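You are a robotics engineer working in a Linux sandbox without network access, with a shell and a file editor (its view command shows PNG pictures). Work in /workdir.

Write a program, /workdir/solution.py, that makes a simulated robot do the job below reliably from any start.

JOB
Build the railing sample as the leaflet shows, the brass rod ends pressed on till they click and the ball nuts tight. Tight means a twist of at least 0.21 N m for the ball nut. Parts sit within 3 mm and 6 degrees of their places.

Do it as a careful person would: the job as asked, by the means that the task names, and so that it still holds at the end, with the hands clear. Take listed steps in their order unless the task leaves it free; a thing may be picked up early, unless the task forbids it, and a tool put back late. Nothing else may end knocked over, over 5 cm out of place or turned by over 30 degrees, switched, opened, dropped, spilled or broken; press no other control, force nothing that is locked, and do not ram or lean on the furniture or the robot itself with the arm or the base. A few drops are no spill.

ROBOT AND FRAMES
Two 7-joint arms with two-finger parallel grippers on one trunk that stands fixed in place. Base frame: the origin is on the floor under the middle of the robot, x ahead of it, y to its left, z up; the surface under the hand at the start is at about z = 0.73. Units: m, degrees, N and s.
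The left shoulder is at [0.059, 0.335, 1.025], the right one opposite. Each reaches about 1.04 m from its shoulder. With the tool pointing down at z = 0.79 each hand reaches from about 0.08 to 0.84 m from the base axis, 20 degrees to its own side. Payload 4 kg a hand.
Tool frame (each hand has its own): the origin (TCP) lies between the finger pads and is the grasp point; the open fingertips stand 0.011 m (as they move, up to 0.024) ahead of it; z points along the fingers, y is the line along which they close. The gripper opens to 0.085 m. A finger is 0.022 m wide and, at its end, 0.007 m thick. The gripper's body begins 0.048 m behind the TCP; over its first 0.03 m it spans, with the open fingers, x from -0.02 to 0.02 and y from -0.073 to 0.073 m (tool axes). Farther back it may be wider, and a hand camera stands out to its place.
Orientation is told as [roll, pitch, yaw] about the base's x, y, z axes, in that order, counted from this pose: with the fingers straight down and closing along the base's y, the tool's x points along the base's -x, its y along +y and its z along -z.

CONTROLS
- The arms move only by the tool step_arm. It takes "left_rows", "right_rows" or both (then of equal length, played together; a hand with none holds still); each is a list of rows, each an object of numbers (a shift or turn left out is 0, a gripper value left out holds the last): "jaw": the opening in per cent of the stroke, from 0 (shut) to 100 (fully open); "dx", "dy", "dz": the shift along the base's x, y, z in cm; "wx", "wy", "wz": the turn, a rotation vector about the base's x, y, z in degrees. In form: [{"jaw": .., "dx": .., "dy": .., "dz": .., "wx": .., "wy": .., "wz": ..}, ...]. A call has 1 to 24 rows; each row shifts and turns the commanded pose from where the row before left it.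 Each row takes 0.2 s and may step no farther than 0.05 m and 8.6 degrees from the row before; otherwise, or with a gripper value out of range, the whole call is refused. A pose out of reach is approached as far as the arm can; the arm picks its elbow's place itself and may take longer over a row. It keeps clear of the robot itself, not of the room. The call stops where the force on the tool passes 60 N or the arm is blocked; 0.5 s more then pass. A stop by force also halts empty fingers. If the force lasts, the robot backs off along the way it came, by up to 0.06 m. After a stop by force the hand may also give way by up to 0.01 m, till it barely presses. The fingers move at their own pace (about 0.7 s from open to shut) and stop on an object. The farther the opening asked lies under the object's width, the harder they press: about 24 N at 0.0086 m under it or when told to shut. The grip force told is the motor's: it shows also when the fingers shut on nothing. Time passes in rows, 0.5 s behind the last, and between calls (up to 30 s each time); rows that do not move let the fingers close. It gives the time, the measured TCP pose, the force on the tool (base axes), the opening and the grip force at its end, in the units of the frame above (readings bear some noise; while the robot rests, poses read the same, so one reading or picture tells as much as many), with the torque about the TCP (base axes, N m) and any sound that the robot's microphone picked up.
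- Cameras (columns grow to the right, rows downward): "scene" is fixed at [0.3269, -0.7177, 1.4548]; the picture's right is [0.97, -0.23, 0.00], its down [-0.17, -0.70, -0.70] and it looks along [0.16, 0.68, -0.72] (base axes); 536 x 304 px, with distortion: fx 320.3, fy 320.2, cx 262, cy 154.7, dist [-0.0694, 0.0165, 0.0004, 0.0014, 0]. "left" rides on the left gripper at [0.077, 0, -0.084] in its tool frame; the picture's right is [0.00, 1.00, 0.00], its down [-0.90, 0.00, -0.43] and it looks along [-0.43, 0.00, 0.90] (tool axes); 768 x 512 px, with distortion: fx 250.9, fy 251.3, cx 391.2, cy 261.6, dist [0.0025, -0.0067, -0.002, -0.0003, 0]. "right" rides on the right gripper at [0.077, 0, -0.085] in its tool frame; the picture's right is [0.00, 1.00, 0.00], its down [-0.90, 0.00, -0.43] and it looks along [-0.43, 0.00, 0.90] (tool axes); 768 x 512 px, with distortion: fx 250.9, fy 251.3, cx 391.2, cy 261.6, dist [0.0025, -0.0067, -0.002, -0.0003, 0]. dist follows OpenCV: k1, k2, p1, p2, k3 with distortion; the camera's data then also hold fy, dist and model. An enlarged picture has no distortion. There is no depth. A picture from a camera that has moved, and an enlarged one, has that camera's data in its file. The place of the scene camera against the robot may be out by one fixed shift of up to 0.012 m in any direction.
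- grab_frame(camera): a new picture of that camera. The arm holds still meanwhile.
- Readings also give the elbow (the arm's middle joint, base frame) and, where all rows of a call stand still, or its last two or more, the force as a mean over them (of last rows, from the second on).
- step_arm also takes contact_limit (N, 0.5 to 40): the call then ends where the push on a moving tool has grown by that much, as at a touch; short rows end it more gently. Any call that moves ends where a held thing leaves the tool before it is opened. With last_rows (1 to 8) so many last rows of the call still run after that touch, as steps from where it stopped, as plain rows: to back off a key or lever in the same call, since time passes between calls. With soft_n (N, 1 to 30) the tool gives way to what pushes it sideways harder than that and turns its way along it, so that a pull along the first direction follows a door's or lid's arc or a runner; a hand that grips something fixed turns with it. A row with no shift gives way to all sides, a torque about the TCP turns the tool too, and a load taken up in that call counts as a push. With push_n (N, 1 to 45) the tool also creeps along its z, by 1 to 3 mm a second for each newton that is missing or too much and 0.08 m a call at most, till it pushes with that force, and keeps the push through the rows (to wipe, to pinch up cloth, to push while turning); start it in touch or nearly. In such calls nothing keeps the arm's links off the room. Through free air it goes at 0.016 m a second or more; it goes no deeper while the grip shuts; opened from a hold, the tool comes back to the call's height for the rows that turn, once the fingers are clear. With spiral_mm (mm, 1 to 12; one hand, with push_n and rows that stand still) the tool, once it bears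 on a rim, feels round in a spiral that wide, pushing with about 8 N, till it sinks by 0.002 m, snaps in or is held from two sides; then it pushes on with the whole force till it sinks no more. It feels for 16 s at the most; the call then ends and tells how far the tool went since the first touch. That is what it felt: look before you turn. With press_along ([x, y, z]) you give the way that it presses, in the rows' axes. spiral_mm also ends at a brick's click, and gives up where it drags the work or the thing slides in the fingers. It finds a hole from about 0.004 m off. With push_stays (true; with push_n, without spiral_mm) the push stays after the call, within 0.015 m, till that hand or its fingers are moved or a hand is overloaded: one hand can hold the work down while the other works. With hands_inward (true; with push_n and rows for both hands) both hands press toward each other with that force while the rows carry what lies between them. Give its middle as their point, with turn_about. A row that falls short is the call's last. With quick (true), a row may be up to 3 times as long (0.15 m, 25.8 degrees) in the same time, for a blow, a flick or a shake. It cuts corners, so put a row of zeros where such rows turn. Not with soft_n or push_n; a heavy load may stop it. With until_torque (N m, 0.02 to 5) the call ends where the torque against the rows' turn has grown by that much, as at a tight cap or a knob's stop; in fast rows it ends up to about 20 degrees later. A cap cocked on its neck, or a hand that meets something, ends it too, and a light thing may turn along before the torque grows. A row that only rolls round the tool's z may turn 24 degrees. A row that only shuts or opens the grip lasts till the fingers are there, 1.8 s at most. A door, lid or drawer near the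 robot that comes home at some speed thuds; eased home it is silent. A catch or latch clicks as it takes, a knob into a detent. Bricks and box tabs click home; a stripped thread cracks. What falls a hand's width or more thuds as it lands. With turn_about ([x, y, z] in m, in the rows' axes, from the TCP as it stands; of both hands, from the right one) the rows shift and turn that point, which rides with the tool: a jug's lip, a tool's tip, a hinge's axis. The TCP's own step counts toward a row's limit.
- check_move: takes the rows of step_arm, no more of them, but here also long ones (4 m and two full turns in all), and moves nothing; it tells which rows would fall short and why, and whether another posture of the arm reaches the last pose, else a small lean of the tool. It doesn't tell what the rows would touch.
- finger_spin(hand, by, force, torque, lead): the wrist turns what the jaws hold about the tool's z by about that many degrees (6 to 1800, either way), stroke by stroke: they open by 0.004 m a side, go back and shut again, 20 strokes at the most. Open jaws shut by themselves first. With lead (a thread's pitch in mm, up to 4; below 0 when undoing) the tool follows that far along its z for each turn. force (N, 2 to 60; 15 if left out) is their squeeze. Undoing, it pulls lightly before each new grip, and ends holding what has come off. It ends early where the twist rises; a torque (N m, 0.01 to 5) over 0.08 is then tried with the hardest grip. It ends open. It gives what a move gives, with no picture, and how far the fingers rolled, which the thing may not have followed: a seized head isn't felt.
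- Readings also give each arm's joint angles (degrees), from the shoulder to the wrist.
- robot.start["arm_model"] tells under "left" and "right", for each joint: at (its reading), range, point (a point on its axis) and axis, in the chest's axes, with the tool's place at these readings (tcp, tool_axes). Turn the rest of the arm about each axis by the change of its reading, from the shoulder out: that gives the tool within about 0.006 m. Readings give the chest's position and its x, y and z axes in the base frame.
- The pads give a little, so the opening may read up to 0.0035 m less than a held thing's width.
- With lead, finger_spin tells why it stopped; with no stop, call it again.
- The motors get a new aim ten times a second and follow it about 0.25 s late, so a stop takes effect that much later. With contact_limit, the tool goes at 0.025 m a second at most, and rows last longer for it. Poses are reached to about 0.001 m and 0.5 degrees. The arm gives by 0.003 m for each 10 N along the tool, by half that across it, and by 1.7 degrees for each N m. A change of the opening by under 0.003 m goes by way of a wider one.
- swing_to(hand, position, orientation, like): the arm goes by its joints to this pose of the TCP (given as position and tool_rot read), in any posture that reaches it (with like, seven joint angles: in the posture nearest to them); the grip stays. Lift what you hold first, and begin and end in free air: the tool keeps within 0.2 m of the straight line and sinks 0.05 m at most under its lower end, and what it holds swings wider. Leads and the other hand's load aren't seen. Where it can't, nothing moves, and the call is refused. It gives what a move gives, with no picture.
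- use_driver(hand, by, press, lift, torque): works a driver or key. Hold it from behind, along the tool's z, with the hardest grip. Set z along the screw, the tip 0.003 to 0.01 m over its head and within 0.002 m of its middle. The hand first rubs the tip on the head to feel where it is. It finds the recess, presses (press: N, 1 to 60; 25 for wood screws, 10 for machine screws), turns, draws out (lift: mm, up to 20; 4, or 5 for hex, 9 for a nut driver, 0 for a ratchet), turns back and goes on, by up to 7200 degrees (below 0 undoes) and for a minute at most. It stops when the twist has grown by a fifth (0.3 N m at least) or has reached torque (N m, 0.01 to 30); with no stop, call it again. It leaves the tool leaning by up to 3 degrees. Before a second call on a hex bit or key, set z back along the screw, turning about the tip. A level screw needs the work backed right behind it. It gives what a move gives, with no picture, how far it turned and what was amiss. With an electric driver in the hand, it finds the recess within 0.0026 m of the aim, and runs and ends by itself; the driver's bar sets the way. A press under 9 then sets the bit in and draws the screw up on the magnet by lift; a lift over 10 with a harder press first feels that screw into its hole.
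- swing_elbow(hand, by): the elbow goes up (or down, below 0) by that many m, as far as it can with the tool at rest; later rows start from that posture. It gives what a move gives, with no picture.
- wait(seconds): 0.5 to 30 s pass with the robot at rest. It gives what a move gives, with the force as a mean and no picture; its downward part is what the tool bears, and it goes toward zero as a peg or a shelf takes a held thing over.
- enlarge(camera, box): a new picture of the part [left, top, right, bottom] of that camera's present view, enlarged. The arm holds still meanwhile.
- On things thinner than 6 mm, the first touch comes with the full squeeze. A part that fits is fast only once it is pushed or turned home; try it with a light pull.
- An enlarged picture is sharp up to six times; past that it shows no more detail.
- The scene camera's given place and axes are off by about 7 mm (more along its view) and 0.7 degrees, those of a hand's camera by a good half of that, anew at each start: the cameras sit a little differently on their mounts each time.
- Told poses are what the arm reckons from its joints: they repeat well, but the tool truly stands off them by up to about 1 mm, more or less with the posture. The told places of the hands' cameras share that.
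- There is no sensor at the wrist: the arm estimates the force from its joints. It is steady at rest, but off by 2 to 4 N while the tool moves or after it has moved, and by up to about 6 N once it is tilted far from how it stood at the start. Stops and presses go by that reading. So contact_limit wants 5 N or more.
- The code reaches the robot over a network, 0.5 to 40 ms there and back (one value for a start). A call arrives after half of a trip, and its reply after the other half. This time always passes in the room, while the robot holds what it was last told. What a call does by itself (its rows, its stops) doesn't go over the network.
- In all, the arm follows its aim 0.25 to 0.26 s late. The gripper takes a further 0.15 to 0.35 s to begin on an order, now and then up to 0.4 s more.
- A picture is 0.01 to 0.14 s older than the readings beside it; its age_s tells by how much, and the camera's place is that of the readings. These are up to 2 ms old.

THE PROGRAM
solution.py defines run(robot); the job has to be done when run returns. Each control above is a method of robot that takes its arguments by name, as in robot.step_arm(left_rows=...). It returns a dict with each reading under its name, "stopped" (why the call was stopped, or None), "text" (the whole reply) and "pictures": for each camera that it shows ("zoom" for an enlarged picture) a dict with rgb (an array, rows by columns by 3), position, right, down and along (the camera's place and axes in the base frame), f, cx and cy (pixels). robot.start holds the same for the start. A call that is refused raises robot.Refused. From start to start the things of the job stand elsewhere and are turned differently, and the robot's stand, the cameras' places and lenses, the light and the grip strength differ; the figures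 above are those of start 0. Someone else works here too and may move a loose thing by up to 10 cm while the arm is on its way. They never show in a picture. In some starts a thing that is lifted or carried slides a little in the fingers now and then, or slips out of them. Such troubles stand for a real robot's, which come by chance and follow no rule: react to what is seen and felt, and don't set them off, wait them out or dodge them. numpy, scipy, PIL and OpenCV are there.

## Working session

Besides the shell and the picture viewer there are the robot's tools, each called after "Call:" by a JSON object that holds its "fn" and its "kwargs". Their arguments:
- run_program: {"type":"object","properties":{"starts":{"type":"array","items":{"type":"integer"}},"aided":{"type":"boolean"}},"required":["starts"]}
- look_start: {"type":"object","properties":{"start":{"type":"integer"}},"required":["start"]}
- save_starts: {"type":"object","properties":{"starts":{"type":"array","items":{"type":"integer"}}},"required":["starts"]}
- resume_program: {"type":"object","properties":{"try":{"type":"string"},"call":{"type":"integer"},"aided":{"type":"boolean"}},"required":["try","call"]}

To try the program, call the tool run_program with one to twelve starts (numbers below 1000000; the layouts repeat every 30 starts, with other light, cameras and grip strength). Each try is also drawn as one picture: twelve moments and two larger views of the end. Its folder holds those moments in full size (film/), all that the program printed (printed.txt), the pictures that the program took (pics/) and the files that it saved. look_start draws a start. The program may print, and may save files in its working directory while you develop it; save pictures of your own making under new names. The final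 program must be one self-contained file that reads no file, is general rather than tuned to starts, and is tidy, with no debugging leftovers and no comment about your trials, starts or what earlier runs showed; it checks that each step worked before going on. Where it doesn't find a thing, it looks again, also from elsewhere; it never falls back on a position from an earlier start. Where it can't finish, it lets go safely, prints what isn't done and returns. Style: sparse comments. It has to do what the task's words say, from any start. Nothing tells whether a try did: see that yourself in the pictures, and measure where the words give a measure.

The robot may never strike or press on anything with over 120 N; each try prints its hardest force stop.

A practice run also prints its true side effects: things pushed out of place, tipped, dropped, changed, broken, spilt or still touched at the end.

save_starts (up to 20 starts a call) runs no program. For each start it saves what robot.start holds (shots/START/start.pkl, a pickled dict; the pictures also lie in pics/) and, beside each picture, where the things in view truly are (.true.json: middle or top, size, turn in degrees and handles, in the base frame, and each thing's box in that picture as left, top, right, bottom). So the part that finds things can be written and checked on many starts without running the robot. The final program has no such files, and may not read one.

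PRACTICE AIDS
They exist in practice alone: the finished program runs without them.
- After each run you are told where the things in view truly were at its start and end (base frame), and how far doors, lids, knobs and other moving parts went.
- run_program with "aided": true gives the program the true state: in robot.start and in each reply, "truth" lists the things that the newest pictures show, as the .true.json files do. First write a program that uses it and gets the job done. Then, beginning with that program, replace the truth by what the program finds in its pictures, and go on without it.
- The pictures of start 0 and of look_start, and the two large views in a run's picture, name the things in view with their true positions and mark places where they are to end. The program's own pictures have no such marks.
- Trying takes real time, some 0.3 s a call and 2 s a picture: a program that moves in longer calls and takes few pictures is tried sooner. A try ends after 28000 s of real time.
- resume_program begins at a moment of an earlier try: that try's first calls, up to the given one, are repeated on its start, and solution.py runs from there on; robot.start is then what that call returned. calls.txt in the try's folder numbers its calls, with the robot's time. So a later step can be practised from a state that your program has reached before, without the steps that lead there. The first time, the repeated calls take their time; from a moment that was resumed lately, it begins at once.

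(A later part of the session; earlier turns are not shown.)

```bash
cd /workdir; cat runs/035_start26/printed.txt; for s in 20 21 22 23 24 25 27 28 29 109 120; do echo "== $s"; ls runs/035_start$s/pics | grep png | tail -6 | tr '\n' ' '; echo; done; cat dev/mont.py; nproc; free -g
```

```text
washer 1: the washer slipped out
washer 1: the washer is not where it seemed to be
washer 1: the washer is not where it seemed to be
washer 1: the washer is not where it seemed to be
washer 1: the washer is not where it seemed to be
washer 1: the washer is not where it seemed to be
washer 2: the washer is not where it seemed to be
washer 2: the washer is not where it seemed to be
washer 2: the washer is not where it seemed to be
washer 2: the washer is not where it seemed to be
washer 2: the washer is not where it seemed to be
washer 2: the washer is not where it seemed to be
washer 2: there is no way to grip the washer
washer 2: there is no way to grip the washer
washer 2: there is no way to grip the washer
washer 2: there is no way to grip the washer
washer 2: the washer is not where it seemed to be
washer 2: the washer is not where it seemed to be
washer 2 could not be fitted
not done: washer 2, nut 1, nut 2
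== 20
660_zoom.png 662_zoom.png 665_zoom.png 668_zoom.png 676_zoom.png 751_zoom.png 
== 21
502_zoom.png 578_zoom.png 580_zoom.png 583_zoom.png 591_zoom.png 665_zoom.png 
== 22
584_zoom.png 587_zoom.png 589_zoom.png 593_zoom.png 603_zoom.png 678_zoom.png 
== 23
654_zoom.png 657_zoom.png 659_zoom.png 662_zoom.png 673_zoom.png 746_zoom.png 
== 24
875_zoom.png 877_zoom.png 879_zoom.png 882_zoom.png 890_zoom.png 962_zoom.png 
== 25
739_zoom.png 742_zoom.png 744_zoom.png 747_zoom.png 757_zoom.png 831_zoom.png 
== 27
642_zoom.png 645_zoom.png 647_zoom.png 650_zoom.png 660_zoom.png 732_zoom.png 
== 28
711_zoom.png 713_zoom.png 715_zoom.png 719_zoom.png 729_zoom.png 805_zoom.png 
== 29
674_zoom.png 676_zoom.png 678_zoom.png 682_zoom.png 690_zoom.png 767_zoom.png 
== 109
702_zoom.png 704_zoom.png 706_zoom.png 709_zoom.png 720_zoom.png 792_zoom.png 
== 120
731_zoom.png 734_zoom.png 736_zoom.png 739_zoom.png 747_zoom.png 825_zoom.png 
import sys,cv2,numpy as np,os
def mont(files,out,cols=2,scale=1.0,flip=False):
    ims=[]
    for f in files:
        im=cv2.imread(f) if isinstance(f,str) else f
        if flip: im=im[::-1,::-1].copy()
        im=cv2.resize(im,(int(768*scale),int(768*scale*im.shape[0]/im.shape[1])),interpolation=cv2.INTER_AREA)
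        if isinstance(f,str): cv2.putText(im,os.path.basename(f)[:-4],(5,16),0,0.5,(0,255,255),1)
        ims.append(im)
    h=max(i.shape[0] for i in ims)
    ims=[np.pad(i,((0,h-i.shape[0]),(0,0),(0,0))) for i in ims]
    while len(ims)%cols: ims.append(np.zeros_like(ims[0]))
    cv2.imwrite(out,np.vstack([np.hstack(ims[i:i+cols]) for i in range(0,len(ims),cols)]))
if __name__=='__main__':
    mont(sys.argv[4:],'/workdir/pics/m.png',int(sys.argv[1]),float(sys.argv[2]),sys.argv[3]=='f')
2
               total        used        free      shared  buff/cache   available
Mem:               3           0           3           0           0           3
Swap:              0           0           0
```

```bash
cd /workdir; sed -n '420,700p' dev/k_job.py
```

```text
                self.built['end', index] = self.release(right)
                self.withdraw(right)
                left.shift(0.04 * way)
                return
            right.shift(-way * 0.028, step=0.01)
        raise Setback('the end would not click')

    def twist(self, arm):
        """The peaks of the torque against short turns of the tool."""
        torques = []
        for _ in range(13):
            arm.play([{'wz': -5.0}])
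            torques.append(arm.read('wrist_torque')[2])
        return np.mean(sorted(torques[1:])[-4:])

    def regrasp(self, arm):
        arm.open(0.05)
        arm.wind_back()
        arm.open(0)
        if not arm.holds(WIDTHS['nut']):
            raise Setback('the nut came off its stud')

    def tighten(self, index):
        """Runs a nut down and turns on till the fingers slip on it."""
        nut, grip = self.built['nut', index], next(grips('nut'))
        self.slack.add(index)
        for arm in sorted(self.arms, key=lambda arm: arm is not self.active):
            if options := self.placings(arm, nut, grip, [nut.T], -Z, 0.006)[1]:
                break
        else:
            raise Setback('the nut cannot be reached')
        self.use(arm)
        arm.open(0.05)
        hover, G = options[arm.travel(options, self.obstacles(arm))]
        arm.settle(hover, 0.6 * MM)
        if not self.advance(arm, G, -Z, 1.5 * MM, 0.0):
            raise Setback('the fingers met something beside the nut')
        turned, travel = 0, max(nut.T[2, 3] - self.place('nut', index)[2, 3], 0)
        for extra in (50, 400, 1100, 2200):
            while turned < NUT_TURN + extra:
                self.regrasp(arm)
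                angle = max(min(arm.span(1), NUT_TURN + extra - turned), 20)
                sink = min(NUT_TRAVEL * angle / NUT_TURN, travel)
                arm.roll(angle, sink)
                turned, travel = turned + angle, travel - sink
            if arm.span(1) < 80:
                self.regrasp(arm)
                arm.roll(60)
            gripped = self.twist(arm)
            arm.open(0.05)
            arm.roll(-83)
            arm.roll(18)
            if gripped - self.twist(arm) >= TIGHT:
                self.slack.discard(index)
                break
        self.withdraw(arm)

    def mount(self, kind, index):
        """Fetches a part and lets it go in its place; a rod or a nut is then only started."""
        self.link.heard = ''
        arm = self.fetch(kind, index)
        if kind == 'end':
            return self.click(index)
        self.seat(arm, kind, index)
        thing = self.built[kind, index] = self.release(arm)
        thing.T = self.short_of(kind, index, (self.place(kind, index) - thing.T)[:3, 3] @ self.approach(kind, index)[1])
        if kind == 'rod':
            arm.shift(-0.04 * thing.T[:3, 2])
        else:
            self.withdraw(arm)

    def short_of(self, kind, index, distance):
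        return shifted(self.place(kind, index), -distance * self.approach(kind, index)[1])

    def halts(self, kind, index):
        """The part in each pose in which it may rest on its way in; a rod droops to one side or the other."""
        target = self.place(kind, index)
        droops = [about(apply(target, 0.015 * Z), turn(target[:3, 1], angle)) for angle in ((-1.6, 0, 1.6) if kind == 'rod' else (0,))]
        return [Thing(kind, droop @ self.short_of(kind, index, distance)) for distance in HALTS.get(kind, (0,)) for droop in droops]

    def trace(self, kind, index):
        """A part that was lost close to its place may be in it, or have come to rest on the way there."""
        cloud, unseen = np.vstack([guess.cloud for guess in self.halts(kind, index)]), self.unseen
        if kind not in self.missed or np.linalg.norm((cloud - self.missed[kind])[:, :2], axis=1).min() > 0.05:
            return
        try:
            self.unseen = np.vstack([unseen, cloud])
            views = list(self.sides(kind))
        finally:
            self.unseen = unseen
        guesses = self.halts(kind, index)
        scores = np.max([self.shown(view, guesses) for view in views] + [np.zeros(len(guesses))], axis=0)
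        thing = guesses[scores.argmax()]
        if scores.max() > DOUBTFUL + 0.05 and (kind != 'end' or 'snap' in self.link.heard):
            thing.T = self.short_of(kind, index, 0.18) if kind == 'rod' else thing.T
            self.built[kind, index] = thing
        elif scores.max() > DOUBTFUL + 0.05:
            thing.way_out = 0.06 * thing.T[:3, 2]
            self.loose.append(thing)
        elif thing := self.perched(kind, index, views):
            self.loose.append(thing)
        else:
            return
        del self.missed[kind]

    def perched(self, kind, index, views):
        """A part that has come to hang askew on its post, if there is one."""
        if kind not in ('cover', 'neck', 'washer', 'nut') or self.phantoms:
            return None
        guess = Thing(kind, self.short_of(kind, index, POST_TOP if kind == 'cover' else 0.005))
        thing = askew([self.unexplained(view) for view in views], guess)
        thing.way_out, thing.failures = 0.065 * Z, 1
        return thing if thing.score > DOUBTFUL + 0.05 else None

    def let_go(self, arm):
        """Sets the held part down on a clear spot, or failing that wherever it first bears."""
        self.use(arm)
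        for tilt in TILTS[arm.held.kind]:
            course = self.aside(arm.held, [arm], tilt)
            if self.ways_to_place(arm, course):
                with suppress(Setback):
                    return self.set_down(arm, course)
                break
        if arm.held and arm.holds(arm.held.width):
            with suppress(Setback):
                arm.shift([0, 0, TABLE - arm.T[2, 3]], step=0.004, contact_limit=6)
        if arm.held:
            self.lose(self.release(arm))
            arm.shift(0.04 * Z, step=0.015)

    def recover(self):
        """Empties the hands and takes them clear."""
        self.link.call('wait', seconds=1)
        self.gauged = None
        for arm in sorted(set(self.arms) - self.parked, key=lambda arm: bool(arm.held)):
            if arm.held and not arm.holds(arm.held.width):
                self.lose(arm.held)
                arm.held = None
            if arm.held:
                self.let_go(arm)
            else:
                arm.open(min(arm.read('opening') + 0.016, 0.085))
                if arm.clearance(arm.T[None], self.cloud()) < 0.015:
                    self.withdraw(arm)

    def install(self, kind, index):
        key, self.phantoms = (kind, index), []
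        for attempt in range(12):
            try:
                if attempt:
                    self.recover()
                    self.trace(kind, index)
                if kind == 'end' and attempt == 3:
                    self.install('rod', index)
                if key not in self.built:
                    self.mount(kind, index)
                if kind == 'rod':
                    self.drive(index)
                if kind == 'nut':
                    self.tighten(index)
                if any(self.shown(view, [self.built[key]])[0] > DOUBTFUL for view in self.sides(kind)):
                    return
                raise Setback('it does not show in its place')
            except SETBACKS as setback:
                print(f'{kind} {index + 1}: {setback}')
                if key in self.built:
                    self.lose(self.built.pop(key))
        raise Setback(f'{kind} {index + 1} could not be fitted')

    def build(self):
        self.explore()
        for _ in range(3):
            for post in [thing for thing in self.loose if thing.kind == 'post' and thing.score < SURE]:
                with suppress(Setback):
                    self.inspect(self.nearest_arms(post.middle)[0], post)
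            if 'post' not in self.lacking():
                break
            self.hunt('post')
        self.unseen = np.empty((0, 3))
        for kind, count in PARTS.items():
            for index in range(count):
                self.install(kind, index)


def run(robot):
    job = Job(robot)
    try:
        job.build()
    except SETBACKS as setback:
        print(setback)
        with suppress(*SETBACKS):
            job.recover()
    for arm in job.arms:
        with suppress(*SETBACKS):
            job.park(arm)
    undone = [f'{kind} {index + 1}' for kind, count in PARTS.items() for index in range(count) if (kind, index) not in job.built]
    undone += [f'nut {index + 1} tight' for index in job.slack if ('nut', index) in job.built]
    print('not done: ' + ', '.join(undone) if undone else 'the sample is built')
```

```bash
cd /workdir; cat dev/k_find.py
```

```text
CELL, LIFT = 2 * MM, 0.025 * Z
PARTS = {'post': 2, 'cover': 2, 'rod': 3, 'end': 3, 'neck': 2, 'rail': 1, 'washer': 2, 'nut': 2}
BRASS = ('neck', 'end')
# Ways to rest on a level, the usual one first: a tilt about y, and the turn after which it looks the same from above.
RESTS = {'post': [(0, 90), (90, 180)], 'cover': [(0, 90), (90, 360), (180, 90)], 'rod': [(91.1, 360)],
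         'end': [(0, 0), (90, 180)], 'neck': [(0, 0), (90, 180)], 'rail': [(0, 180), (90, 180)],
         'washer': [(0, 0), (90, 360), (180, 0)], 'nut': [(0, 0), (76, 360)], 'full rack': [(0, 180)], 'block': [(0, 90)]}


class Thing:
    """A part or fixture; it is plain if it rests squarely on a known level."""

    def __init__(self, kind, T, score=1.0, plain=True):
        self.kind, self.shape, self.T, self.score, self.plain = kind, SHAPES[kind], T, score, plain
        self.grip, self.width, self.way_out, self.failures = None, None, LIFT, 0

    @property
    def middle(self):
        return apply(self.T, self.shape.middle)

    @property
    def merit(self):
        return self.score + 0.06 * self.plain

    @property
    def cloud(self):
        return np.vstack([apply(self.T, self.shape.cloud), self.middle])

    def taken_for(self, kind):
        return Thing(kind, self.T @ pose(self.shape.middle - SHAPES[kind].middle))

    def box(self, margin):
        corners = self.shape.corners
        return apply(self.T, corners + margin * np.sign(corners - self.shape.middle))


def about(point, R):
    return pose(point, R) @ pose(-np.asarray(point))


def resting(shape, R, xy, level):
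    """The pose with the middle over xy and the lowest point on the level."""
    return pose(np.r_[xy - (R @ shape.middle)[:2], level - (shape.vertices @ R[2]).min()], R)


def inside(thing, points):
    """How far within the edge of the mat or the plate points lie."""
    return (thing.shape.high[:2] - np.abs((points[..., :2] - thing.T[:2, 3]) @ thing.T[:2, :2])).min(axis=-1)


class Ground:
    """The levels on which things lie; slots is where the middle of a rod is that lies on both bars of the rack."""

    def __init__(self, mat, plate):
        self.mat, self.plate, self.slots = mat, plate, None

    def height(self, points):
        return np.select([inside(self.plate, points) > -3 * MM, inside(self.mat, points) > -2 * MM], [PLATE + 2.5 * MM, MAT], TABLE)

    def carries(self, thing):
        """Whether a pose keeps clear of the levels under it."""
        cloud = thing.cloud
        levels = np.select([inside(self.plate, cloud) > 5 * MM, inside(self.mat, cloud) > 8 * MM], [PLATE, MAT], TABLE)
        return (cloud[:, 2] > levels - 6 * MM).all()

    def bears(self, level, points, margin):
        """Whether a level lies under these points; the table ends with the mat's near edge."""
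        ahead = (points[..., :2] - self.mat.middle[:2]) @ self.mat.T[:2, 0] > self.mat.shape.low[0] + 5 * MM
        if level == TABLE:
            return ahead & (inside(self.mat, points) < margin)
        return ahead & (inside({PLATE: self.plate, RACKED: self.slots}.get(level) or self.mat, points) > -margin)


def rests(kind):
    """The tilts, periods and levels at which a kind may rest, the usual one first."""
    stands = {'rod': [(90, 360, RACKED)], 'washer': [(0, 0, RAISED)]}
    return stands.get(kind, []) + [(*rest, level) for rest, level in product(RESTS[kind], (MAT, TABLE, PLATE))]


def twins(kind, T, close=False):
    """Poses that are easily taken for this one."""
    if kind == 'post':
        return [T] if T[2, 2] > 0.7 else [T, T @ about([0, 0, POST_TOP / 2], turn(Y, 180))]
    if kind == 'full rack':
        return [T, T @ pose(R=turn(Z, 180))]
    flips = kind == 'rod' or close and kind in ('cover', 'washer', 'end')
    return [T, T @ about(SHAPES[kind].middle, turn(Y, 180))] if flips else [T]


def drilled(views, T):
    """A post's pose, turned by a quarter if its cross holes show on the other faces."""
    def vote(view, T):
        eye = apply(inv(T), view.eye) - HOLES[1] * Z
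        pixels = (abs(eye[0]) - 0.015) / np.linalg.norm(eye) * 0.011 * view.scale(apply(T, HOLES[1] * Z))
        scores, share = view.agreement(BORES, T, grid((0.6, 0.6), (0.6, 0.6), (0.6, 0.6)) * MM)
        return (scores.max() - 0.12) * share * np.clip((pixels - 1.5) / 6, 0, 1)

    return max((T, T @ pose(R=turn(Z, 90))), key=lambda T: sum(vote(view, T) for view in views))


def colour_fits(views, kind, T):
    """From 0 to 1, how well the colour of its top suits the thing."""
    cloud = apply(T, SHAPES[kind].cloud)
    top = cloud[cloud[:, 2] >= np.percentile(cloud[:, 2], 75) - MM]
    colours = [sample(view.rgb, view.project(top[shown])) for view in views if (shown := view.shows(top)).any()]
    r, _, b = np.vstack(colours + [[90, 90, 90]]).astype(float).T
    warmth = b / (r + 1)
    if kind in BRASS:
        return min(np.mean((warmth < 0.42)[b < 200]) / 0.2, 1)
    if kind == 'block':
        return min(np.mean((warmth > 0.35) & (warmth < 0.72)) / 0.5, 1)
    return min(np.mean((warmth > 0.68) | (r < 60)) / 0.5, 1)


def weigh(views, kind, T, slant=0, close=False):
    """Fits a guess, which may be tilted by so many degrees, to the pictures that show it and scores it."""
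    shape = SHAPES[kind]
    views = [view for view in views if view.shows(apply(T, shape.corners)).any()]
    if not views:
        return Thing(kind, T, 0.0)
    span, reaches = ((7, 1), (2.5, 1.5, 1, 0.7)) if close else ((4.5, 1.5), (4, 2.5, 1.5))
    T = seek(views, shape, [T], grid(span, span, None) * MM, 0.7 * span[1] * MM if close else MM)
    things = []
    for T in twins(kind, T, close):
        T = fit(views, shape, T, pose(apply(T, shape.middle)), (2, 2, 0.15 + slant / 2, 0.1 + slant, 0.1 + slant, 3), reaches)
        T = drilled(views, T) if kind == 'post' else T
        clutter = 0 if close else max(np.mean([view.clutter(shape, T) for view in views]), 0)
        score = (support(views, shape, T) - 0.6 * clutter) * (1 + colour_fits(views, kind, T)) / 2
        things.append(Thing(kind, T, score, not slant))
    return max(things, key=lambda thing: thing.score + 0.025 * thing.T[2, 2])


def askew(views, thing):
    """The best pose in which a thing is propped up on one side; a long one keeps its low end where it is."""
    shape, cloud = thing.shape, thing.cloud
    tilts = Rotation.from_rotvec(min(0.19, 0.007 / shape.radius) * grid((4, 1), (4, 1), None)).as_matrix()
    poses = [about(cloud[(cloud @ R[2]).argmin()] if shape.radius > 0.05 else thing.middle, R) @ thing.T for R in tilts]
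    return weigh(views, thing.kind, seek(views, shape, poses, grid((7.5, 1.5), (7.5, 1.5), (9, 3)) * MM, MM), 6, close=True)


def study(views, thing, ground):
    """Tries all the ways in which a thing may rest where it is."""
    kind, shape, middle = thing.kind, thing.shape, thing.middle
    axis = thing.T[:3, 0 if abs(thing.T[2, 2]) > 0.7 else 2]
    heading, shifts = np.degrees(np.arctan2(axis[1], axis[0])), grid((12, 1.5), (12, 1.5), None) * MM
    square = []
    for tilt, period, level in rests(kind):
        if ground.bears(level, middle, 0.02):
            yaws = heading + np.arange(0, period + 1, 10 if shape.radius < 0.05 else 90)
            poses = [resting(shape, turn(Z, yaw) @ turn(Y, tilt), middle[:2], level) for yaw in yaws]
            square.append(weigh(views, kind, seek(views, shape, poses, shifts, MM), close=True))
    square.sort(key=lambda guess: -guess.score)
    tipped = [askew(views, guess) for guess in [thing] + square[:2]]
    # A tipped pose that all but matches a square one only takes up the camera's errors.
    for guess, other in product(square, tipped):
        slant = np.linalg.norm(np.cross(guess.T[:3, 2], other.T[:3, 2]))
        if np.linalg.norm(guess.middle - other.middle) < 3 * MM and slant < min(0.1, 2.5 * MM / shape.radius):
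            guess.score = max(guess.score, other.score - 0.05)
    return max(filter(ground.carries, square + tipped), key=lambda guess: guess.merit, default=None)


def locate(view, frame, T, reach):
    """The pose of the plate, which may have slid this far; frame holds the shapes that ride on it. None if it doesn't show."""
    step = max(reach / 36, MM)
    turns = np.linspace(-1, 1, 3 + 2 * int(reach / 0.012)) * min(reach / 0.006, 25)
    shifts = grid((reach, step), (reach, step), None)
    poses = [T @ pose(R=turn(Z, angle)) for angle in turns]
    scores = np.array([sum(np.multiply(*view.agreement(shape, U @ local, shifts, 0.7 * step)) for shape, local in frame) for U in poses])
    best, shift = np.unravel_index(scores.argmax(), scores.shape)
    T, plate = shifted(poses[best], shifts[shift]), SHAPES['plate']
    T = fit([view], plate, T, T, (2, 2, 0.05, 0.01, 0.01, 1), (2 + step / MM, 1.5, 1, 0.7))
    return T if support([view], plate, T) > 0.25 else None


def spot_plate(views):
    """The plate's rough pose, by the red label on it."""
    shape, shifts, best, least = SHAPES['plate'], grid((30, 2), (30, 2), None) * MM, None, 0.1
    for view in views:
        r, g, b = view.rgb.astype(float).transpose(2, 0, 1)
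        red = (r > 1.7 * g) & (r > 1.6 * b) & (r > 60) & (b > 0.7 * g)
        _, _, stats, centres = cv2.connectedComponentsWithStats(red.astype(np.uint8))
        for spot in view.on_level(centres[1:][stats[1:, 4] > 25], PLATE) + 0.025 * X:
            if 0.2 < spot[0] < 0.8 and abs(spot[1]) < 0.5:
                scores = np.multiply(*view.agreement(shape, pose(spot), shifts, 1.5 * MM))
                if scores.max() > least:
                    best, least = pose(spot + shifts[scores.argmax()]), scores.max()
    return best


def calibrate(views, fingers, tool, plate):
    """A camera's error of mounting, the plate's pose and how well they fit, from pictures of the plate and of the open fingers."""
    shape, shifts = SHAPES['plate'], grid((24, 1.5), (24, 1.5), None) * MM
    turned = [plate @ pose(R=turn(Z, yaw)) for yaw in range(-9, 10, 3)]
    seen = np.array([seek([view], shape, turned, shifts, MM) for view in views])
    # The plate seems to lie off its place by an offset that turns with the camera.
    offsets = np.vstack([np.c_[np.eye(2), -view.told[:2, :2]] for view in views])
    start = least_squares(lambda x: np.r_[offsets @ x - (seen - plate)[:, :2, 3].ravel() / MM, 0.1 * x[2:]], np.zeros(4), loss='soft_l1').x * MM
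    plate = pose(plate[:3, 3] + np.r_[start[:2], 0], turn(Z, np.degrees(np.median(np.arctan2(seen[:, 1, 0], seen[:, 0, 0])))))
    sigma = np.r_[4 * MM, 4 * MM, 7 * MM, [0.007] * 3, 5 * MM, 5 * MM, 0.5 * MM, 1e-3, 1e-3, 0.03]
    mount, far = nudge(np.r_[0.6 * start[2:], 0, 1.1 * start[[3, 2]] * [-1, 1], 0]), [(view, shape) for view in views]
    for sights, reaches in ((far, (8, 6, 5, 4, 3, 2, 1.5)), (far + [(fingers, OPEN_PADS)], (2.5, 2, 1.5, 1, 0.8))):
        for view, _ in sights:
            view.T = view.told @ mount

        def model(x):
            return [view.T @ inv(view.T @ nudge(x)) @ (tool if view is fingers else plate @ nudge(x[6:])) for view, _ in sights]

        x = adjust(sights, model, sigma, np.multiply(reaches, MM))
        mount, plate = mount @ nudge(x), plate @ nudge(x[6:])
    for view in views:
        view.T = view.told @ mount
    return mount, plate, np.percentile([support([view], shape, plate) for view in views], 20)


class Chart:
    """Pictures laid on a level of the bench, as seen from straight above."""

    def __init__(self, views, ground, low, high):
        self.views, self.ground, self.low = [view.ignoring(bodies=view.hands) for view in views], ground, np.asarray(low)
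        self.size = tuple(((high - self.low) / CELL).round().astype(int).tolist())
        self.places = self.low + np.dstack(np.meshgrid(*map(np.arange, self.size))) * CELL
        self.free = np.ones(self.size[::-1], np.uint8)
        blurs = [(0.4 * CELL * view.f / (view.eye[2] - MAT)) ** 2 - 1 for view in views]
        self.tones = [cv2.GaussianBlur(view.tone, (0, 0), np.sqrt(blur)) if blur > 0.5 else view.tone for view, blur in zip(views, blurs)]

    def explain(self, thing):
        """Takes a thing that is known out of the search."""
        for view in self.views:
            view.blockers = view.blockers + [(thing.shape, thing.T)]
        for solid in thing.shape.solids:
            footprint = apply(thing.T, solid)[:, None, :2] + ring(4 * MM, 0, 8)[:, :2]
            blank(self.free, (footprint.reshape(-1, 2) - self.low) / CELL)

    def vacant(self, thing):
        u, v = np.clip((thing.middle[:2] - self.low) / CELL, 0, np.array(self.size) - 1).astype(int)
        return self.free[v, u]

    def edges(self, z):
        total, weight = 0.0, 0.6
        for view, tone in zip(self.views, self.tones):
            H = inv(view.T)[:3] @ [[CELL, 0, self.low[0]], [0, CELL, self.low[1]], [0, 0, z], [0, 0, 1]]
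            H[:2] = view.f * H[:2] + np.outer(view.centre, H[2])
            shown, tone = (cv2.warpPerspective(image, H, self.size, flags=cv2.INTER_LINEAR | cv2.WARP_INVERSE_MAP)
                           for image in (view.open, tone))
            total, weight = total + directions(tone, 10 * view.grain) * shown[..., None], weight + shown[..., None]
        field = total / weight * self.free[..., None]
        return field - cv2.blur(field, (11, 11))

    def guesses(self, shape, tilt, period, level, count):
        """The poses at which the outline from above best meets the edges."""
        borne = self.ground.bears(level, self.places, 0.01) & (self.free > 0)
        if borne.sum() < 2000:
            return []
        T = resting(shape, tilt, np.zeros(2), level)
        points, tangents = shape.contour(apply(inv(T), [0, 0, level + 0.6]), 400)
        points, normals = apply(T, points), np.cross(tangents @ tilt.T, Z)
        half = int(np.linalg.norm(points[:, :2], axis=1).max() / CELL) + 2
        field = np.pad(self.edges(np.median(points[:, 2])), ((half, half), (half, half), (0, 0)))
        best, which = np.zeros(self.size[::-1], np.float32), np.zeros(self.size[::-1])
        for yaw in np.linspace(0, period, 1 + int(np.radians(period) * half / 2.2), endpoint=False):
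            R, template = turn(Z, yaw)[:2].T, np.zeros((2 * half + 1, 2 * half + 1, 2), np.float32)
            u, v = (half + points @ R / CELL).round().astype(int).T
            np.add.at(template, (v, u), pattern(normals @ R))
            score = cv2.matchTemplate(field, template, cv2.TM_CCORR)
            which[score > best], best = yaw, np.maximum(score, best)
        peaks = (best == ndimage.maximum_filter(best, 9)) & (best > 0.05) & borne
        order = np.argsort(-best[peaks])[:count]
        return [resting(shape, turn(Z, yaw) @ tilt, xy, level) for xy, yaw in zip(self.places[peaks][order], which[peaks][order])]

    def search(self, wanted, known):
        """Finds so many things of each kind: first the plain ones, then the faint ones and those that rest oddly."""
        found = []
        for thing in known:
            self.explain(thing)
        for ways, enough in ((1, 0.62), (1, 0.44), (None, 0.4), (None, 0.2)):
            candidates = []
            for kind, count in wanted.items():
                missing = count - sum(thing.kind == kind for thing in found)
                for tilt, period, level in rests(kind)[:ways] if missing else ():
                    guesses = self.guesses(SHAPES[kind], turn(Y, tilt), period, level, missing + 4)
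                    candidates += [weigh(self.views, kind, T, 0 if ways else 5) for T in guesses]
            for thing in sorted(candidates, key=lambda thing: -thing.score):
                room = sum(other.kind == thing.kind for other in found) < wanted[thing.kind]
                if thing.score > enough and room and self.vacant(thing):
                    found.append(thing)
                    self.explain(thing)
        return found


def furnish(views, plate):
    """The mat and the leaflet behind it."""
    shape = SHAPES['mat']
    mat = seek(views, shape, [plate @ pose([0, 0, MAT - PLATE], turn(Z, yaw)) for yaw in np.arange(-4, 4.1)],
               grid((80, 4), (80, 4), None) * MM, 3 * MM)
    mat = fit(views, shape, mat, mat, (5, 5, 0.1, 0.01, 0.01, 1), (6, 3))
    behind = [mat @ pose([shape.high[0] + 0.07, 0, TABLE - MAT + 2 * MM], turn(Z, yaw)) for yaw in range(-24, 25, 2)]
    leaflet = seek(views, SHAPES['leaflet'], behind, grid((68, 4), (140, 4), None) * MM, 3 * MM)
    return Thing('mat', mat), Thing('leaflet', fit(views, SHAPES['leaflet'], leaflet, leaflet, (5, 8, 1, 0.2, 2, 2), (8, 5, 3, 2)))
```

```bash
cd /workdir; cat dev/k_vis.py; ls runs/035_start26/pics | grep png | tr '\n' ' '
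```

```text
def ring(radius, z, n=48):
    a = np.linspace(0, 2 * np.pi, n, endpoint=False)
    return np.c_[radius * np.cos(a), radius * np.sin(a), np.full(n, z)]


def rect(hx, hy, z, x=0.0, y=0.0):
    return np.array([[x + hx, y + hy, z], [x - hx, y + hy, z], [x - hx, y - hy, z], [x + hx, y - hy, z]], float)


def loop(points):
    return np.stack([points, np.roll(points, -1, axis=0)], axis=1)


def lathe(*profile):
    return np.vstack([ring(r, z) for r, z in profile])


def prism(*levels):
    """Edges of a stack of like polygons."""
    return np.vstack([loop(p) for p in levels] + [np.stack(pair, axis=1) for pair in zip(levels, levels[1:])])


def hidden(planes, eye, points):
    """Which points the convex body hides from the eye."""
    a = planes[:, :3] @ eye + planes[:, 3]
    b = points @ planes[:, :3].T + planes[:, 3]
    t = a / np.where(a == b, 1e-12, a - b)
    enter = np.where((a > 0) & (b <= 0), t, 0).max(axis=1)
    leave = np.where((a <= 0) & (b > 0), t, 1).min(axis=1)
    return ~((a > 0) & (b > 0)).any(axis=1) & (0 < enter) & (enter < leave)


class Shape:
    """A part in mm: convex bodies seen by their outline, convex blocks seen by their edges, and marks."""

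    def __init__(self, bodies=(), blocks=(), marks=()):
        self.bodies = [np.asarray(b) * MM for b in bodies]
        self.marks = np.vstack([np.empty((0, 2, 3)), *blocks, *marks]) * MM
        solids = self.bodies + [b.reshape(-1, 3) * MM for b in blocks]
        hulls = [ConvexHull(solid[::3] if len(solid) > 90 else solid) for solid in solids]
        self.planes = [np.unique(hull.equations.round(7), axis=0) + [0, 0, 0, 0.15 * MM] for hull in hulls]
        self.solids, self.vertices = solids, np.vstack(solids)
        self.low, self.high = self.vertices.min(axis=0), self.vertices.max(axis=0)
        self.middle, self.radius = (self.low + self.high) / 2, np.linalg.norm(self.high - self.low) / 2
        self.corners = np.array(np.meshgrid(*zip(self.low, self.high))).reshape(3, -1).T

    @cached_property
    def cloud(self):
        """Points on the surface, some 5 mm apart."""
        points = []
        for solid, planes in zip(self.solids, self.planes):
            spans = zip(solid.min(axis=0), solid.max(axis=0))
            grid = np.array(np.meshgrid(*[np.linspace(a, b, min(3 + 2 * int((b - a) / 0.011), 45)) for a, b in spans])).reshape(3, -1).T
            depth = (grid @ planes[:, :3].T + planes[:, 3]).max(axis=1)
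            points.append(grid[(depth < 1.5 * MM) & (depth > -3 * MM)])
        return np.vstack(points)

    def clearance(self, poses, points, enough=0.03):
        """How near the points come to the shape in any of these poses."""
        least = enough
        for T in poses:
            near = points[(np.abs(points - apply(T, self.middle)) < np.abs(T[:3, :3]) @ (self.high - self.middle) + least).all(axis=1)]
            local = (near - T[:3, 3]) @ T[:3, :3]
            for solid, planes in zip(self.solids, self.planes):
                close = local[((local > solid.min(axis=0) - enough) & (local < solid.max(axis=0) + enough)).all(axis=1)]
                least = (close @ planes[:, :3].T + planes[:, 3]).max(axis=1).min(initial=least)
            if least < 0:
                break
        return least

    def hides(self, eye, points):
        return np.any([hidden(planes, eye, points) for planes in self.planes], axis=0)

    def contour(self, eye, count):
        """Points and tangents along what shows from the eye, in the part's frame."""
        segments = [self.marks]
        for body in self.bodies:
            ahead = unit(body.mean(axis=0) - eye)
            side = unit(np.cross(ahead, np.eye(3)[np.argmin(np.abs(ahead))]))
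            rays = (body - eye) @ np.array([side, np.cross(ahead, side), ahead]).T
            hull = cv2.convexHull((1000 * rays[:, :2] / rays[:, 2:]).astype(np.float32), returnPoints=False)
            segments.append(loop(body[hull.ravel()]))
        a, b = np.vstack(segments).swapaxes(0, 1)
        lengths = np.linalg.norm(unit(b - eye) - unit(a - eye), axis=1)
        ends = np.cumsum(lengths)
        at = (np.arange(count) + 0.5) / count * ends[-1]
        k = np.searchsorted(ends, at)
        points = b[k] + (a - b)[k] * ((ends[k] - at) / lengths[k])[:, None]
        shown = ~self.hides(eye, points)
        return points[shown], unit(b - a)[k][shown]

    def halo(self, eye, count, gap):
        """Points and tangents along a line that runs round the silhouette at this gap."""
        points, tangents = self.contour(eye, count)
        across = unit(np.cross(tangents, points - eye))
        points, tangents, across = np.r_[points, points], np.r_[tangents, tangents], np.r_[across, -across]
        outside = ~np.any([self.hides(eye, 3 * (points + d * across) - 2 * eye) for d in (0.5 * MM, 1.5 * gap)], axis=0)
        return (points + gap * across)[outside], tangents[outside]


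def sample(image, uv):
    uv = uv.astype(np.float32)
    flat = uv.reshape(len(uv), -1, 2)
    values = cv2.remap(image, flat[..., 0], flat[..., 1], cv2.INTER_LINEAR, borderMode=cv2.BORDER_REPLICATE)
    return values.reshape(uv.shape[:-1] + image.shape[2:])


def blank(mask, points):
    cv2.fillConvexPoly(mask, cv2.convexHull(points.round().astype(np.int32)), 0)


def directions(image, faint):
    """Edge directions with the angle doubled, so that their sign drops out; length 1 for a clear edge."""
    gx, gy = (cv2.Sobel(image, cv2.CV_32F, *d, scale=1 / 8) for d in ((1, 0), (0, 1)))
    xx, yy, xy = (product @ np.ones(3, np.float32) for product in (gx * gx, gy * gy, gx * gy))
    return np.dstack([xx - yy, 2 * xy]) / (xx + yy + faint ** 2)[..., None]


def pattern(normals):
    """The doubled directions of a contour, weighted so that its rarer directions count as much as the common ones."""
    weights = (normals @ inv(normals.T @ normals + 0.15 * len(normals) * np.eye(2)) * normals).sum(axis=1)
    u, v = normals.T
    return (np.c_[u * u - v * v, 2 * u * v] * (weights / weights.sum())[:, None]).astype(np.float32)


class View:
    """An undistorted picture, its camera pose and the things that may stand in its way."""

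    def __init__(self, picture, mount=np.eye(4), hands=()):
        axes = Rotation.from_matrix(np.array([picture['right'], picture['down'], picture['along']]).T).as_matrix()
        self.told = pose(picture['position'], axes)
        self.T = self.told @ mount
        self.f, self.centre = picture['f'], np.array([picture['cx'], picture['cy']])
        self.rgb = np.ascontiguousarray(picture['rgb'])
        self.size = np.array(self.rgb.shape[1::-1])
        self.hands = self.blockers = list(hands)
        self.blurred, self.open = {}, np.pad(np.ones(self.size[::-1] - 6, np.float32), 3)

    def among(self, things):
        self.blockers = self.hands + [(thing.shape, thing.T) for thing in things]
        return self

    def ignoring(self, things=(), bodies=()):
        """A copy with no edges along the contours of these things, nor anywhere on these bodies."""
        view, lines = copy(self), np.zeros(self.open.shape, np.uint8)
        for thing in things:
            u, v = self.project(apply(thing.T, self.outline(thing.shape, thing.T, 1500)[0])).round().astype(int).T
            lines[v, u] = 1
        view.open = self.open * (1 - cv2.dilate(lines, np.ones((7, 7))))
        for shape, T in bodies:
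            for local in (apply(inv(self.T) @ T, solid) for solid in shape.solids):
                if (local[:, 2] > 0.01).all():
                    blank(view.open, self.pixels(local))
        view.edges, view.blurred = self.edges * view.open[..., None], {}
        return view

    @cached_property
    def tone(self):
        return cv2.GaussianBlur(np.sqrt(self.rgb.astype(np.float32) + 8), (0, 0), 1.0)

    @cached_property
    def edges(self):
        return directions(self.tone, 4 * self.grain)

    @cached_property
    def grain(self):
        slopes = np.dstack([cv2.Sobel(self.tone, cv2.CV_32F, *d, scale=1 / 8)[::3, ::3] for d in ((1, 0), (0, 1))])
        return float(np.percentile(np.linalg.norm(slopes, axis=2), 40)) + 0.005

    @property
    def eye(self):
        return self.T[:3, 3]

    def pixels(self, local):
        return self.centre + self.f * local[..., :2] / np.maximum(local[..., 2:], 1e-3)

    def project(self, points):
        return self.pixels(apply(inv(self.T), points))

    def on_level(self, uv, z):
        rays = np.c_[(np.reshape(uv, (-1, 2)) - self.centre) / self.f, np.ones(np.size(uv) // 2)] @ self.T[:3, :3].T
        return self.eye + rays * ((z - self.eye[2]) / np.minimum(rays[:, 2], -1e-3))[:, None]

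    def shows(self, points):
        shown = (np.abs(self.project(points) - (self.size - 1) / 2) < self.size / 2 - 3.5).all(axis=1)
        rays = unit(points - self.eye)
        for shape, T in self.blockers:
            middle = apply(T, shape.middle) - self.eye
            near = shown & ((rays @ middle) ** 2 > middle @ middle - shape.radius ** 2)
            if near.any():
                shown[near] = ~shape.hides(apply(inv(T), self.eye), apply(inv(T), points[near]))
        return shown

    def outline(self, shape, T, count, gap=0.0):
        """The shown points of a part's contour, their normals in the picture, and the share that shows."""
        eye = apply(inv(T), self.eye)
        points, tangents = shape.halo(eye, count, gap) if gap else shape.contour(eye, count)
        shown = self.shows(apply(T, points))
        points, tangents = points[shown], tangents[shown]
        along = unit(self.project(apply(T, points + tangents * 0.1 * MM)) - self.project(apply(T, points)))
        return points, along[:, ::-1] * [1, -1], shown.mean() if len(shown) else 0.0

    def scale(self, point):
        return self.f / max(apply(inv(self.T), point)[2], 0.02)

    def match(self, shape, T, reach, count=400):
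        """For points of the contour, the nearest clear edge across it."""
        points, normals, _ = self.outline(shape, T, count)
        if not len(points):
            return points, normals, np.empty(0), np.empty(0)
        uv = self.project(apply(T, points))
        wide = max(reach * self.scale(apply(T, shape.middle)), 2.0)
        steps = np.arange(-np.ceil(wide) - 2, np.ceil(wide) + 3)
        line = uv[:, None] + steps[:, None] * normals[:, None]
        along = (normals[:, ::-1] * [-1, 1])[:, None]
        profile = sum(sample(self.tone, line + k * along) for k in (-2, 0, 2)) / 3
        slope = np.linalg.norm(profile[:, 2:] - profile[:, :-2], axis=2) / 2
        before, here, after = slope[:, :-2], slope[:, 1:-1], slope[:, 2:]
        clear = here ** 2 / (here ** 2 + (4 * self.grain) ** 2)
        merit = clear * here ** 0.2 * np.exp(-(steps[2:-2] / wide) ** 2) * ((here >= before) & (here > after))
        k = (np.arange(len(uv)), merit.argmax(axis=1))
        offset = steps[2:-2][k[1]] + np.clip(0.5 * (after[k] - before[k]) / np.maximum(2 * here[k] - before[k] - after[k], 1e-6), -1, 1)
        return points, normals, (uv * normals).sum(axis=1) + offset, clear[k] * (merit[k] > 0)

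    def clutter(self, shape, T):
        """How much of the ground just outside the silhouette has strong edges along it."""
        points, normals, _ = self.outline(shape, T, 120, 4 / self.scale(apply(T, shape.middle)))
        if len(points) < 8:
            return 0.0
        edges = sample(self.edges, self.project(apply(T, points)))
        return float((edges * np.linalg.norm(edges, axis=1, keepdims=True) ** 4 * pattern(normals)).sum())

    def agreement(self, shape, T, shifts=np.zeros((1, 3)), blur=0.4 * MM, count=240):
        """How well edges in the picture run along the contour, for each shift of the part, and how much of it shows."""
        points, normals, share = self.outline(shape, T, count)
        if len(points) < 8:
            return np.zeros(len(shifts)), 0.0
        sigma = round(max(blur * self.scale(apply(T, shape.middle)), 0.5) * 2) / 2
        if sigma not in self.blurred:
            newest = dict(list(self.blurred.items())[-1:])
            self.blurred = newest | {sigma: cv2.GaussianBlur(self.edges, (0, 0), sigma) * float(np.hypot(1, sigma / 2))}
        R = self.T[:3, :3]
        local = ((apply(T, points) - self.eye) @ R).astype(np.float32) + (shifts @ R).astype(np.float32)[:, None]
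        return np.tensordot(sample(self.blurred[sigma], self.pixels(local)), pattern(normals)), share


def nudge(x):
    return pose(x[:3], Rotation.from_rotvec(x[3:6]).as_matrix())


def adjust(sights, model, sigma, reaches):
    """Robust fit of contours: sights pairs views with shapes, model(x) gives their poses, sigma how free each x is."""
    x = np.zeros(len(sigma))
    for reach in reaches:
        matches = [(view, view.scale(apply(T, shape.middle)) * reach / 4, *view.match(shape, T, reach))
                   for (view, shape), T in zip(sights, model(x * sigma))]
        weight = np.concatenate([match[-1] for match in matches])

        def misfit(x):
            return np.concatenate([((view.project(apply(T, points)) * normals).sum(axis=1) - target) / scale
                                   for (view, scale, points, normals, target, _), T in zip(matches, model(x * sigma))])

        r = misfit(x)
        J = np.array([(misfit(x + d) - r) / 1e-3 for d in 1e-3 * np.eye(len(x))]).T
        step = np.zeros(len(x))
        for k in range(8):
            w = 0.1 * weight / (1 + (r + J @ step) ** 2 / (9 if k < 2 else 1)) ** (1 if k < 5 else 2)
            step = -np.linalg.solve(J.T @ (w[:, None] * J) + np.eye(len(x)), J.T @ (w * r) + x)
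        x = x + step
    return x * sigma


def fit(views, shape, T, pivot, free, reaches):
    """Fits a part's pose; free tells how far it may shift (mm) along and turn (degrees) about the pivot's axes."""
    rest = inv(pivot) @ T
    sigma = np.r_[np.multiply(free[:3], MM), np.radians(free[3:])]
    x = adjust([(view, shape) for view in views], lambda x: [pivot @ nudge(x) @ rest] * len(views), sigma, np.multiply(reaches, MM))
    return pivot @ nudge(x) @ rest


def support(views, shape, T):
    """How well the pictures bear a pose out, from 0 to 1."""
    scores, shares = np.array([np.r_[view.agreement(shape, T)] for view in views]).T
    return float(scores @ shares / (shares.sum() + 0.1))


def seek(views, shape, poses, shifts, blur):
    """The best of these poses, with the best of these shifts."""
    scores = np.array([sum(np.multiply(*view.agreement(shape, T, shifts, blur, 120)) for view in views) for T in poses])
    best, shift = np.unravel_index(scores.argmax(), scores.shape)
    return shifted(poses[best], shifts[shift])
000_left.png 000_right.png 000_scene.png 005_zoom.png 007_zoom.png 010_zoom.png 012_zoom.png 013_zoom.png 017_zoom.png 019_zoom.png 022_zoom.png 024_zoom.png 030_zoom.png 032_zoom.png 035_zoom.png 037_zoom.png 038_zoom.png 042_zoom.png 044_zoom.png 047_zoom.png 049_zoom.png 053_zoom.png 056_zoom.png 061_zoom.png 072_zoom.png 081_zoom.png 085_zoom.png 088_zoom.png 091_zoom.png 098_zoom.png 108_zoom.png 111_zoom.png 114_zoom.png 117_zoom.png 130_zoom.png 142_zoom.png 144_zoom.png 147_zoom.png 160_zoom.png 171_zoom.png 173_zoom.png 178_zoom.png 184_zoom.png 199_zoom.png 202_zoom.png 204_zoom.png 209_zoom.png 215_zoom.png 230_zoom.png 234_zoom.png 236_zoom.png 240_zoom.png 246_zoom.png 262_zoom.png 264_zoom.png 267_zoom.png 269_zoom.png 272_zoom.png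 288_zoom.png 303_zoom.png 305_zoom.png 307_zoom.png 309_zoom.png 312_zoom.png 315_zoom.png 330_zoom.png 345_zoom.png 347_zoom.png 349_zoom.png 351_zoom.png 353_zoom.png 355_zoom.png 357_zoom.png 360_zoom.png 364_zoom.png 378_zoom.png 390_zoom.png 392_zoom.png 396_zoom.png 398_zoom.png 401_zoom.png 409_zoom.png 418_zoom.png 421_zoom.png 423_zoom.png 426_zoom.png 434_zoom.png 443_zoom.png 446_zoom.png 448_zoom.png 451_zoom.png 457_zoom.png 466_zoom.png 468_zoom.png 471_zoom.png 480_zoom.png 483_zoom.png 485_zoom.png 488_zoom.png 490_zoom.png 492_zoom.png 496_zoom.png 498_zoom.png 501_zoom.png 503_zoom.png 505_zoom.png 507_zoom.png 509_zoom.png 513_zoom.png 515_zoom.png 517_zoom.png 519_zoom.png 522_zoom.png 524_zoom.png 526_zoom.png 530_zoom.png 532_zoom.png 534_zoom.png 536_zoom.png 538_zoom.png 541_zoom.png 543_zoom.png 546_zoom.png 548_zoom.png 550_zoom.png 552_zoom.png 554_zoom.png 556_zoom.png 558_zoom.png 562_zoom.png 565_zoom.png 567_zoom.png 569_zoom.png 571_zoom.png 573_zoom.png 575_zoom.png 578_zoom.png 580_zoom.png 582_zoom.png 584_zoom.png 587_zoom.png 590_zoom.png 596_zoom.png 600_zoom.png 602_zoom.png 605_zoom.png 607_zoom.png 609_zoom.png 611_zoom.png 613_zoom.png 616_zoom.png 618_zoom.png 620_zoom.png 622_zoom.png 625_zoom.png 628_zoom.png 630_zoom.png 634_zoom.png 637_zoom.png 639_zoom.png 641_zoom.png 643_zoom.png 645_zoom.png 647_zoom.png 650_zoom.png 652_zoom.png 654_zoom.png 657_zoom.png 659_zoom.png 661_zoom.png 664_zoom.png 667_zoom.png 669_zoom.png 672_zoom.png 674_zoom.png 678_zoom.png 685_zoom.png 693_zoom.png 696_zoom.png 698_zoom.png 701_zoom.png 705_zoom.png 708_zoom.png 711_zoom.png 713_zoom.png 715_zoom.png 718_zoom.png 722_zoom.png 725_zoom.png 727_zoom.png 729_zoom.png 731_zoom.png 734_zoom.png 738_zoom.png 742_zoom.png 744_zoom.png 746_zoom.png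 748_zoom.png 750_zoom.png 752_zoom.png 755_zoom.png 757_zoom.png 759_zoom.png 761_zoom.png 763_zoom.png 765_zoom.png 768_zoom.png 772_zoom.png 774_zoom.png 777_zoom.png 779_zoom.png 781_zoom.png 784_zoom.png 788_zoom.png 790_zoom.png 793_zoom.png 795_zoom.png 797_zoom.png 799_zoom.png 801_zoom.png 804_zoom.png 807_zoom.png 809_zoom.png 811_zoom.png 813_zoom.png 815_zoom.png 817_zoom.png 821_zoom.png 823_zoom.png 825_zoom.png 827_zoom.png 829_zoom.png 831_zoom.png 833_zoom.png 836_zoom.png 838_zoom.png 840_zoom.png 842_zoom.png 844_zoom.png 846_zoom.png 849_zoom.png 853_zoom.png 855_zoom.png 857_zoom.png 861_zoom.png 863_zoom.png 865_zoom.png 870_zoom.png 872_zoom.png 876_zoom.png 878_zoom.png 880_zoom.png 882_zoom.png 886_zoom.png 889_zoom.png 892_zoom.png 894_zoom.png 896_zoom.png 898_zoom.png 900_zoom.png 903_zoom.png 905_zoom.png 907_zoom.png 909_zoom.png 911_zoom.png 913_zoom.png 915_zoom.png 
```

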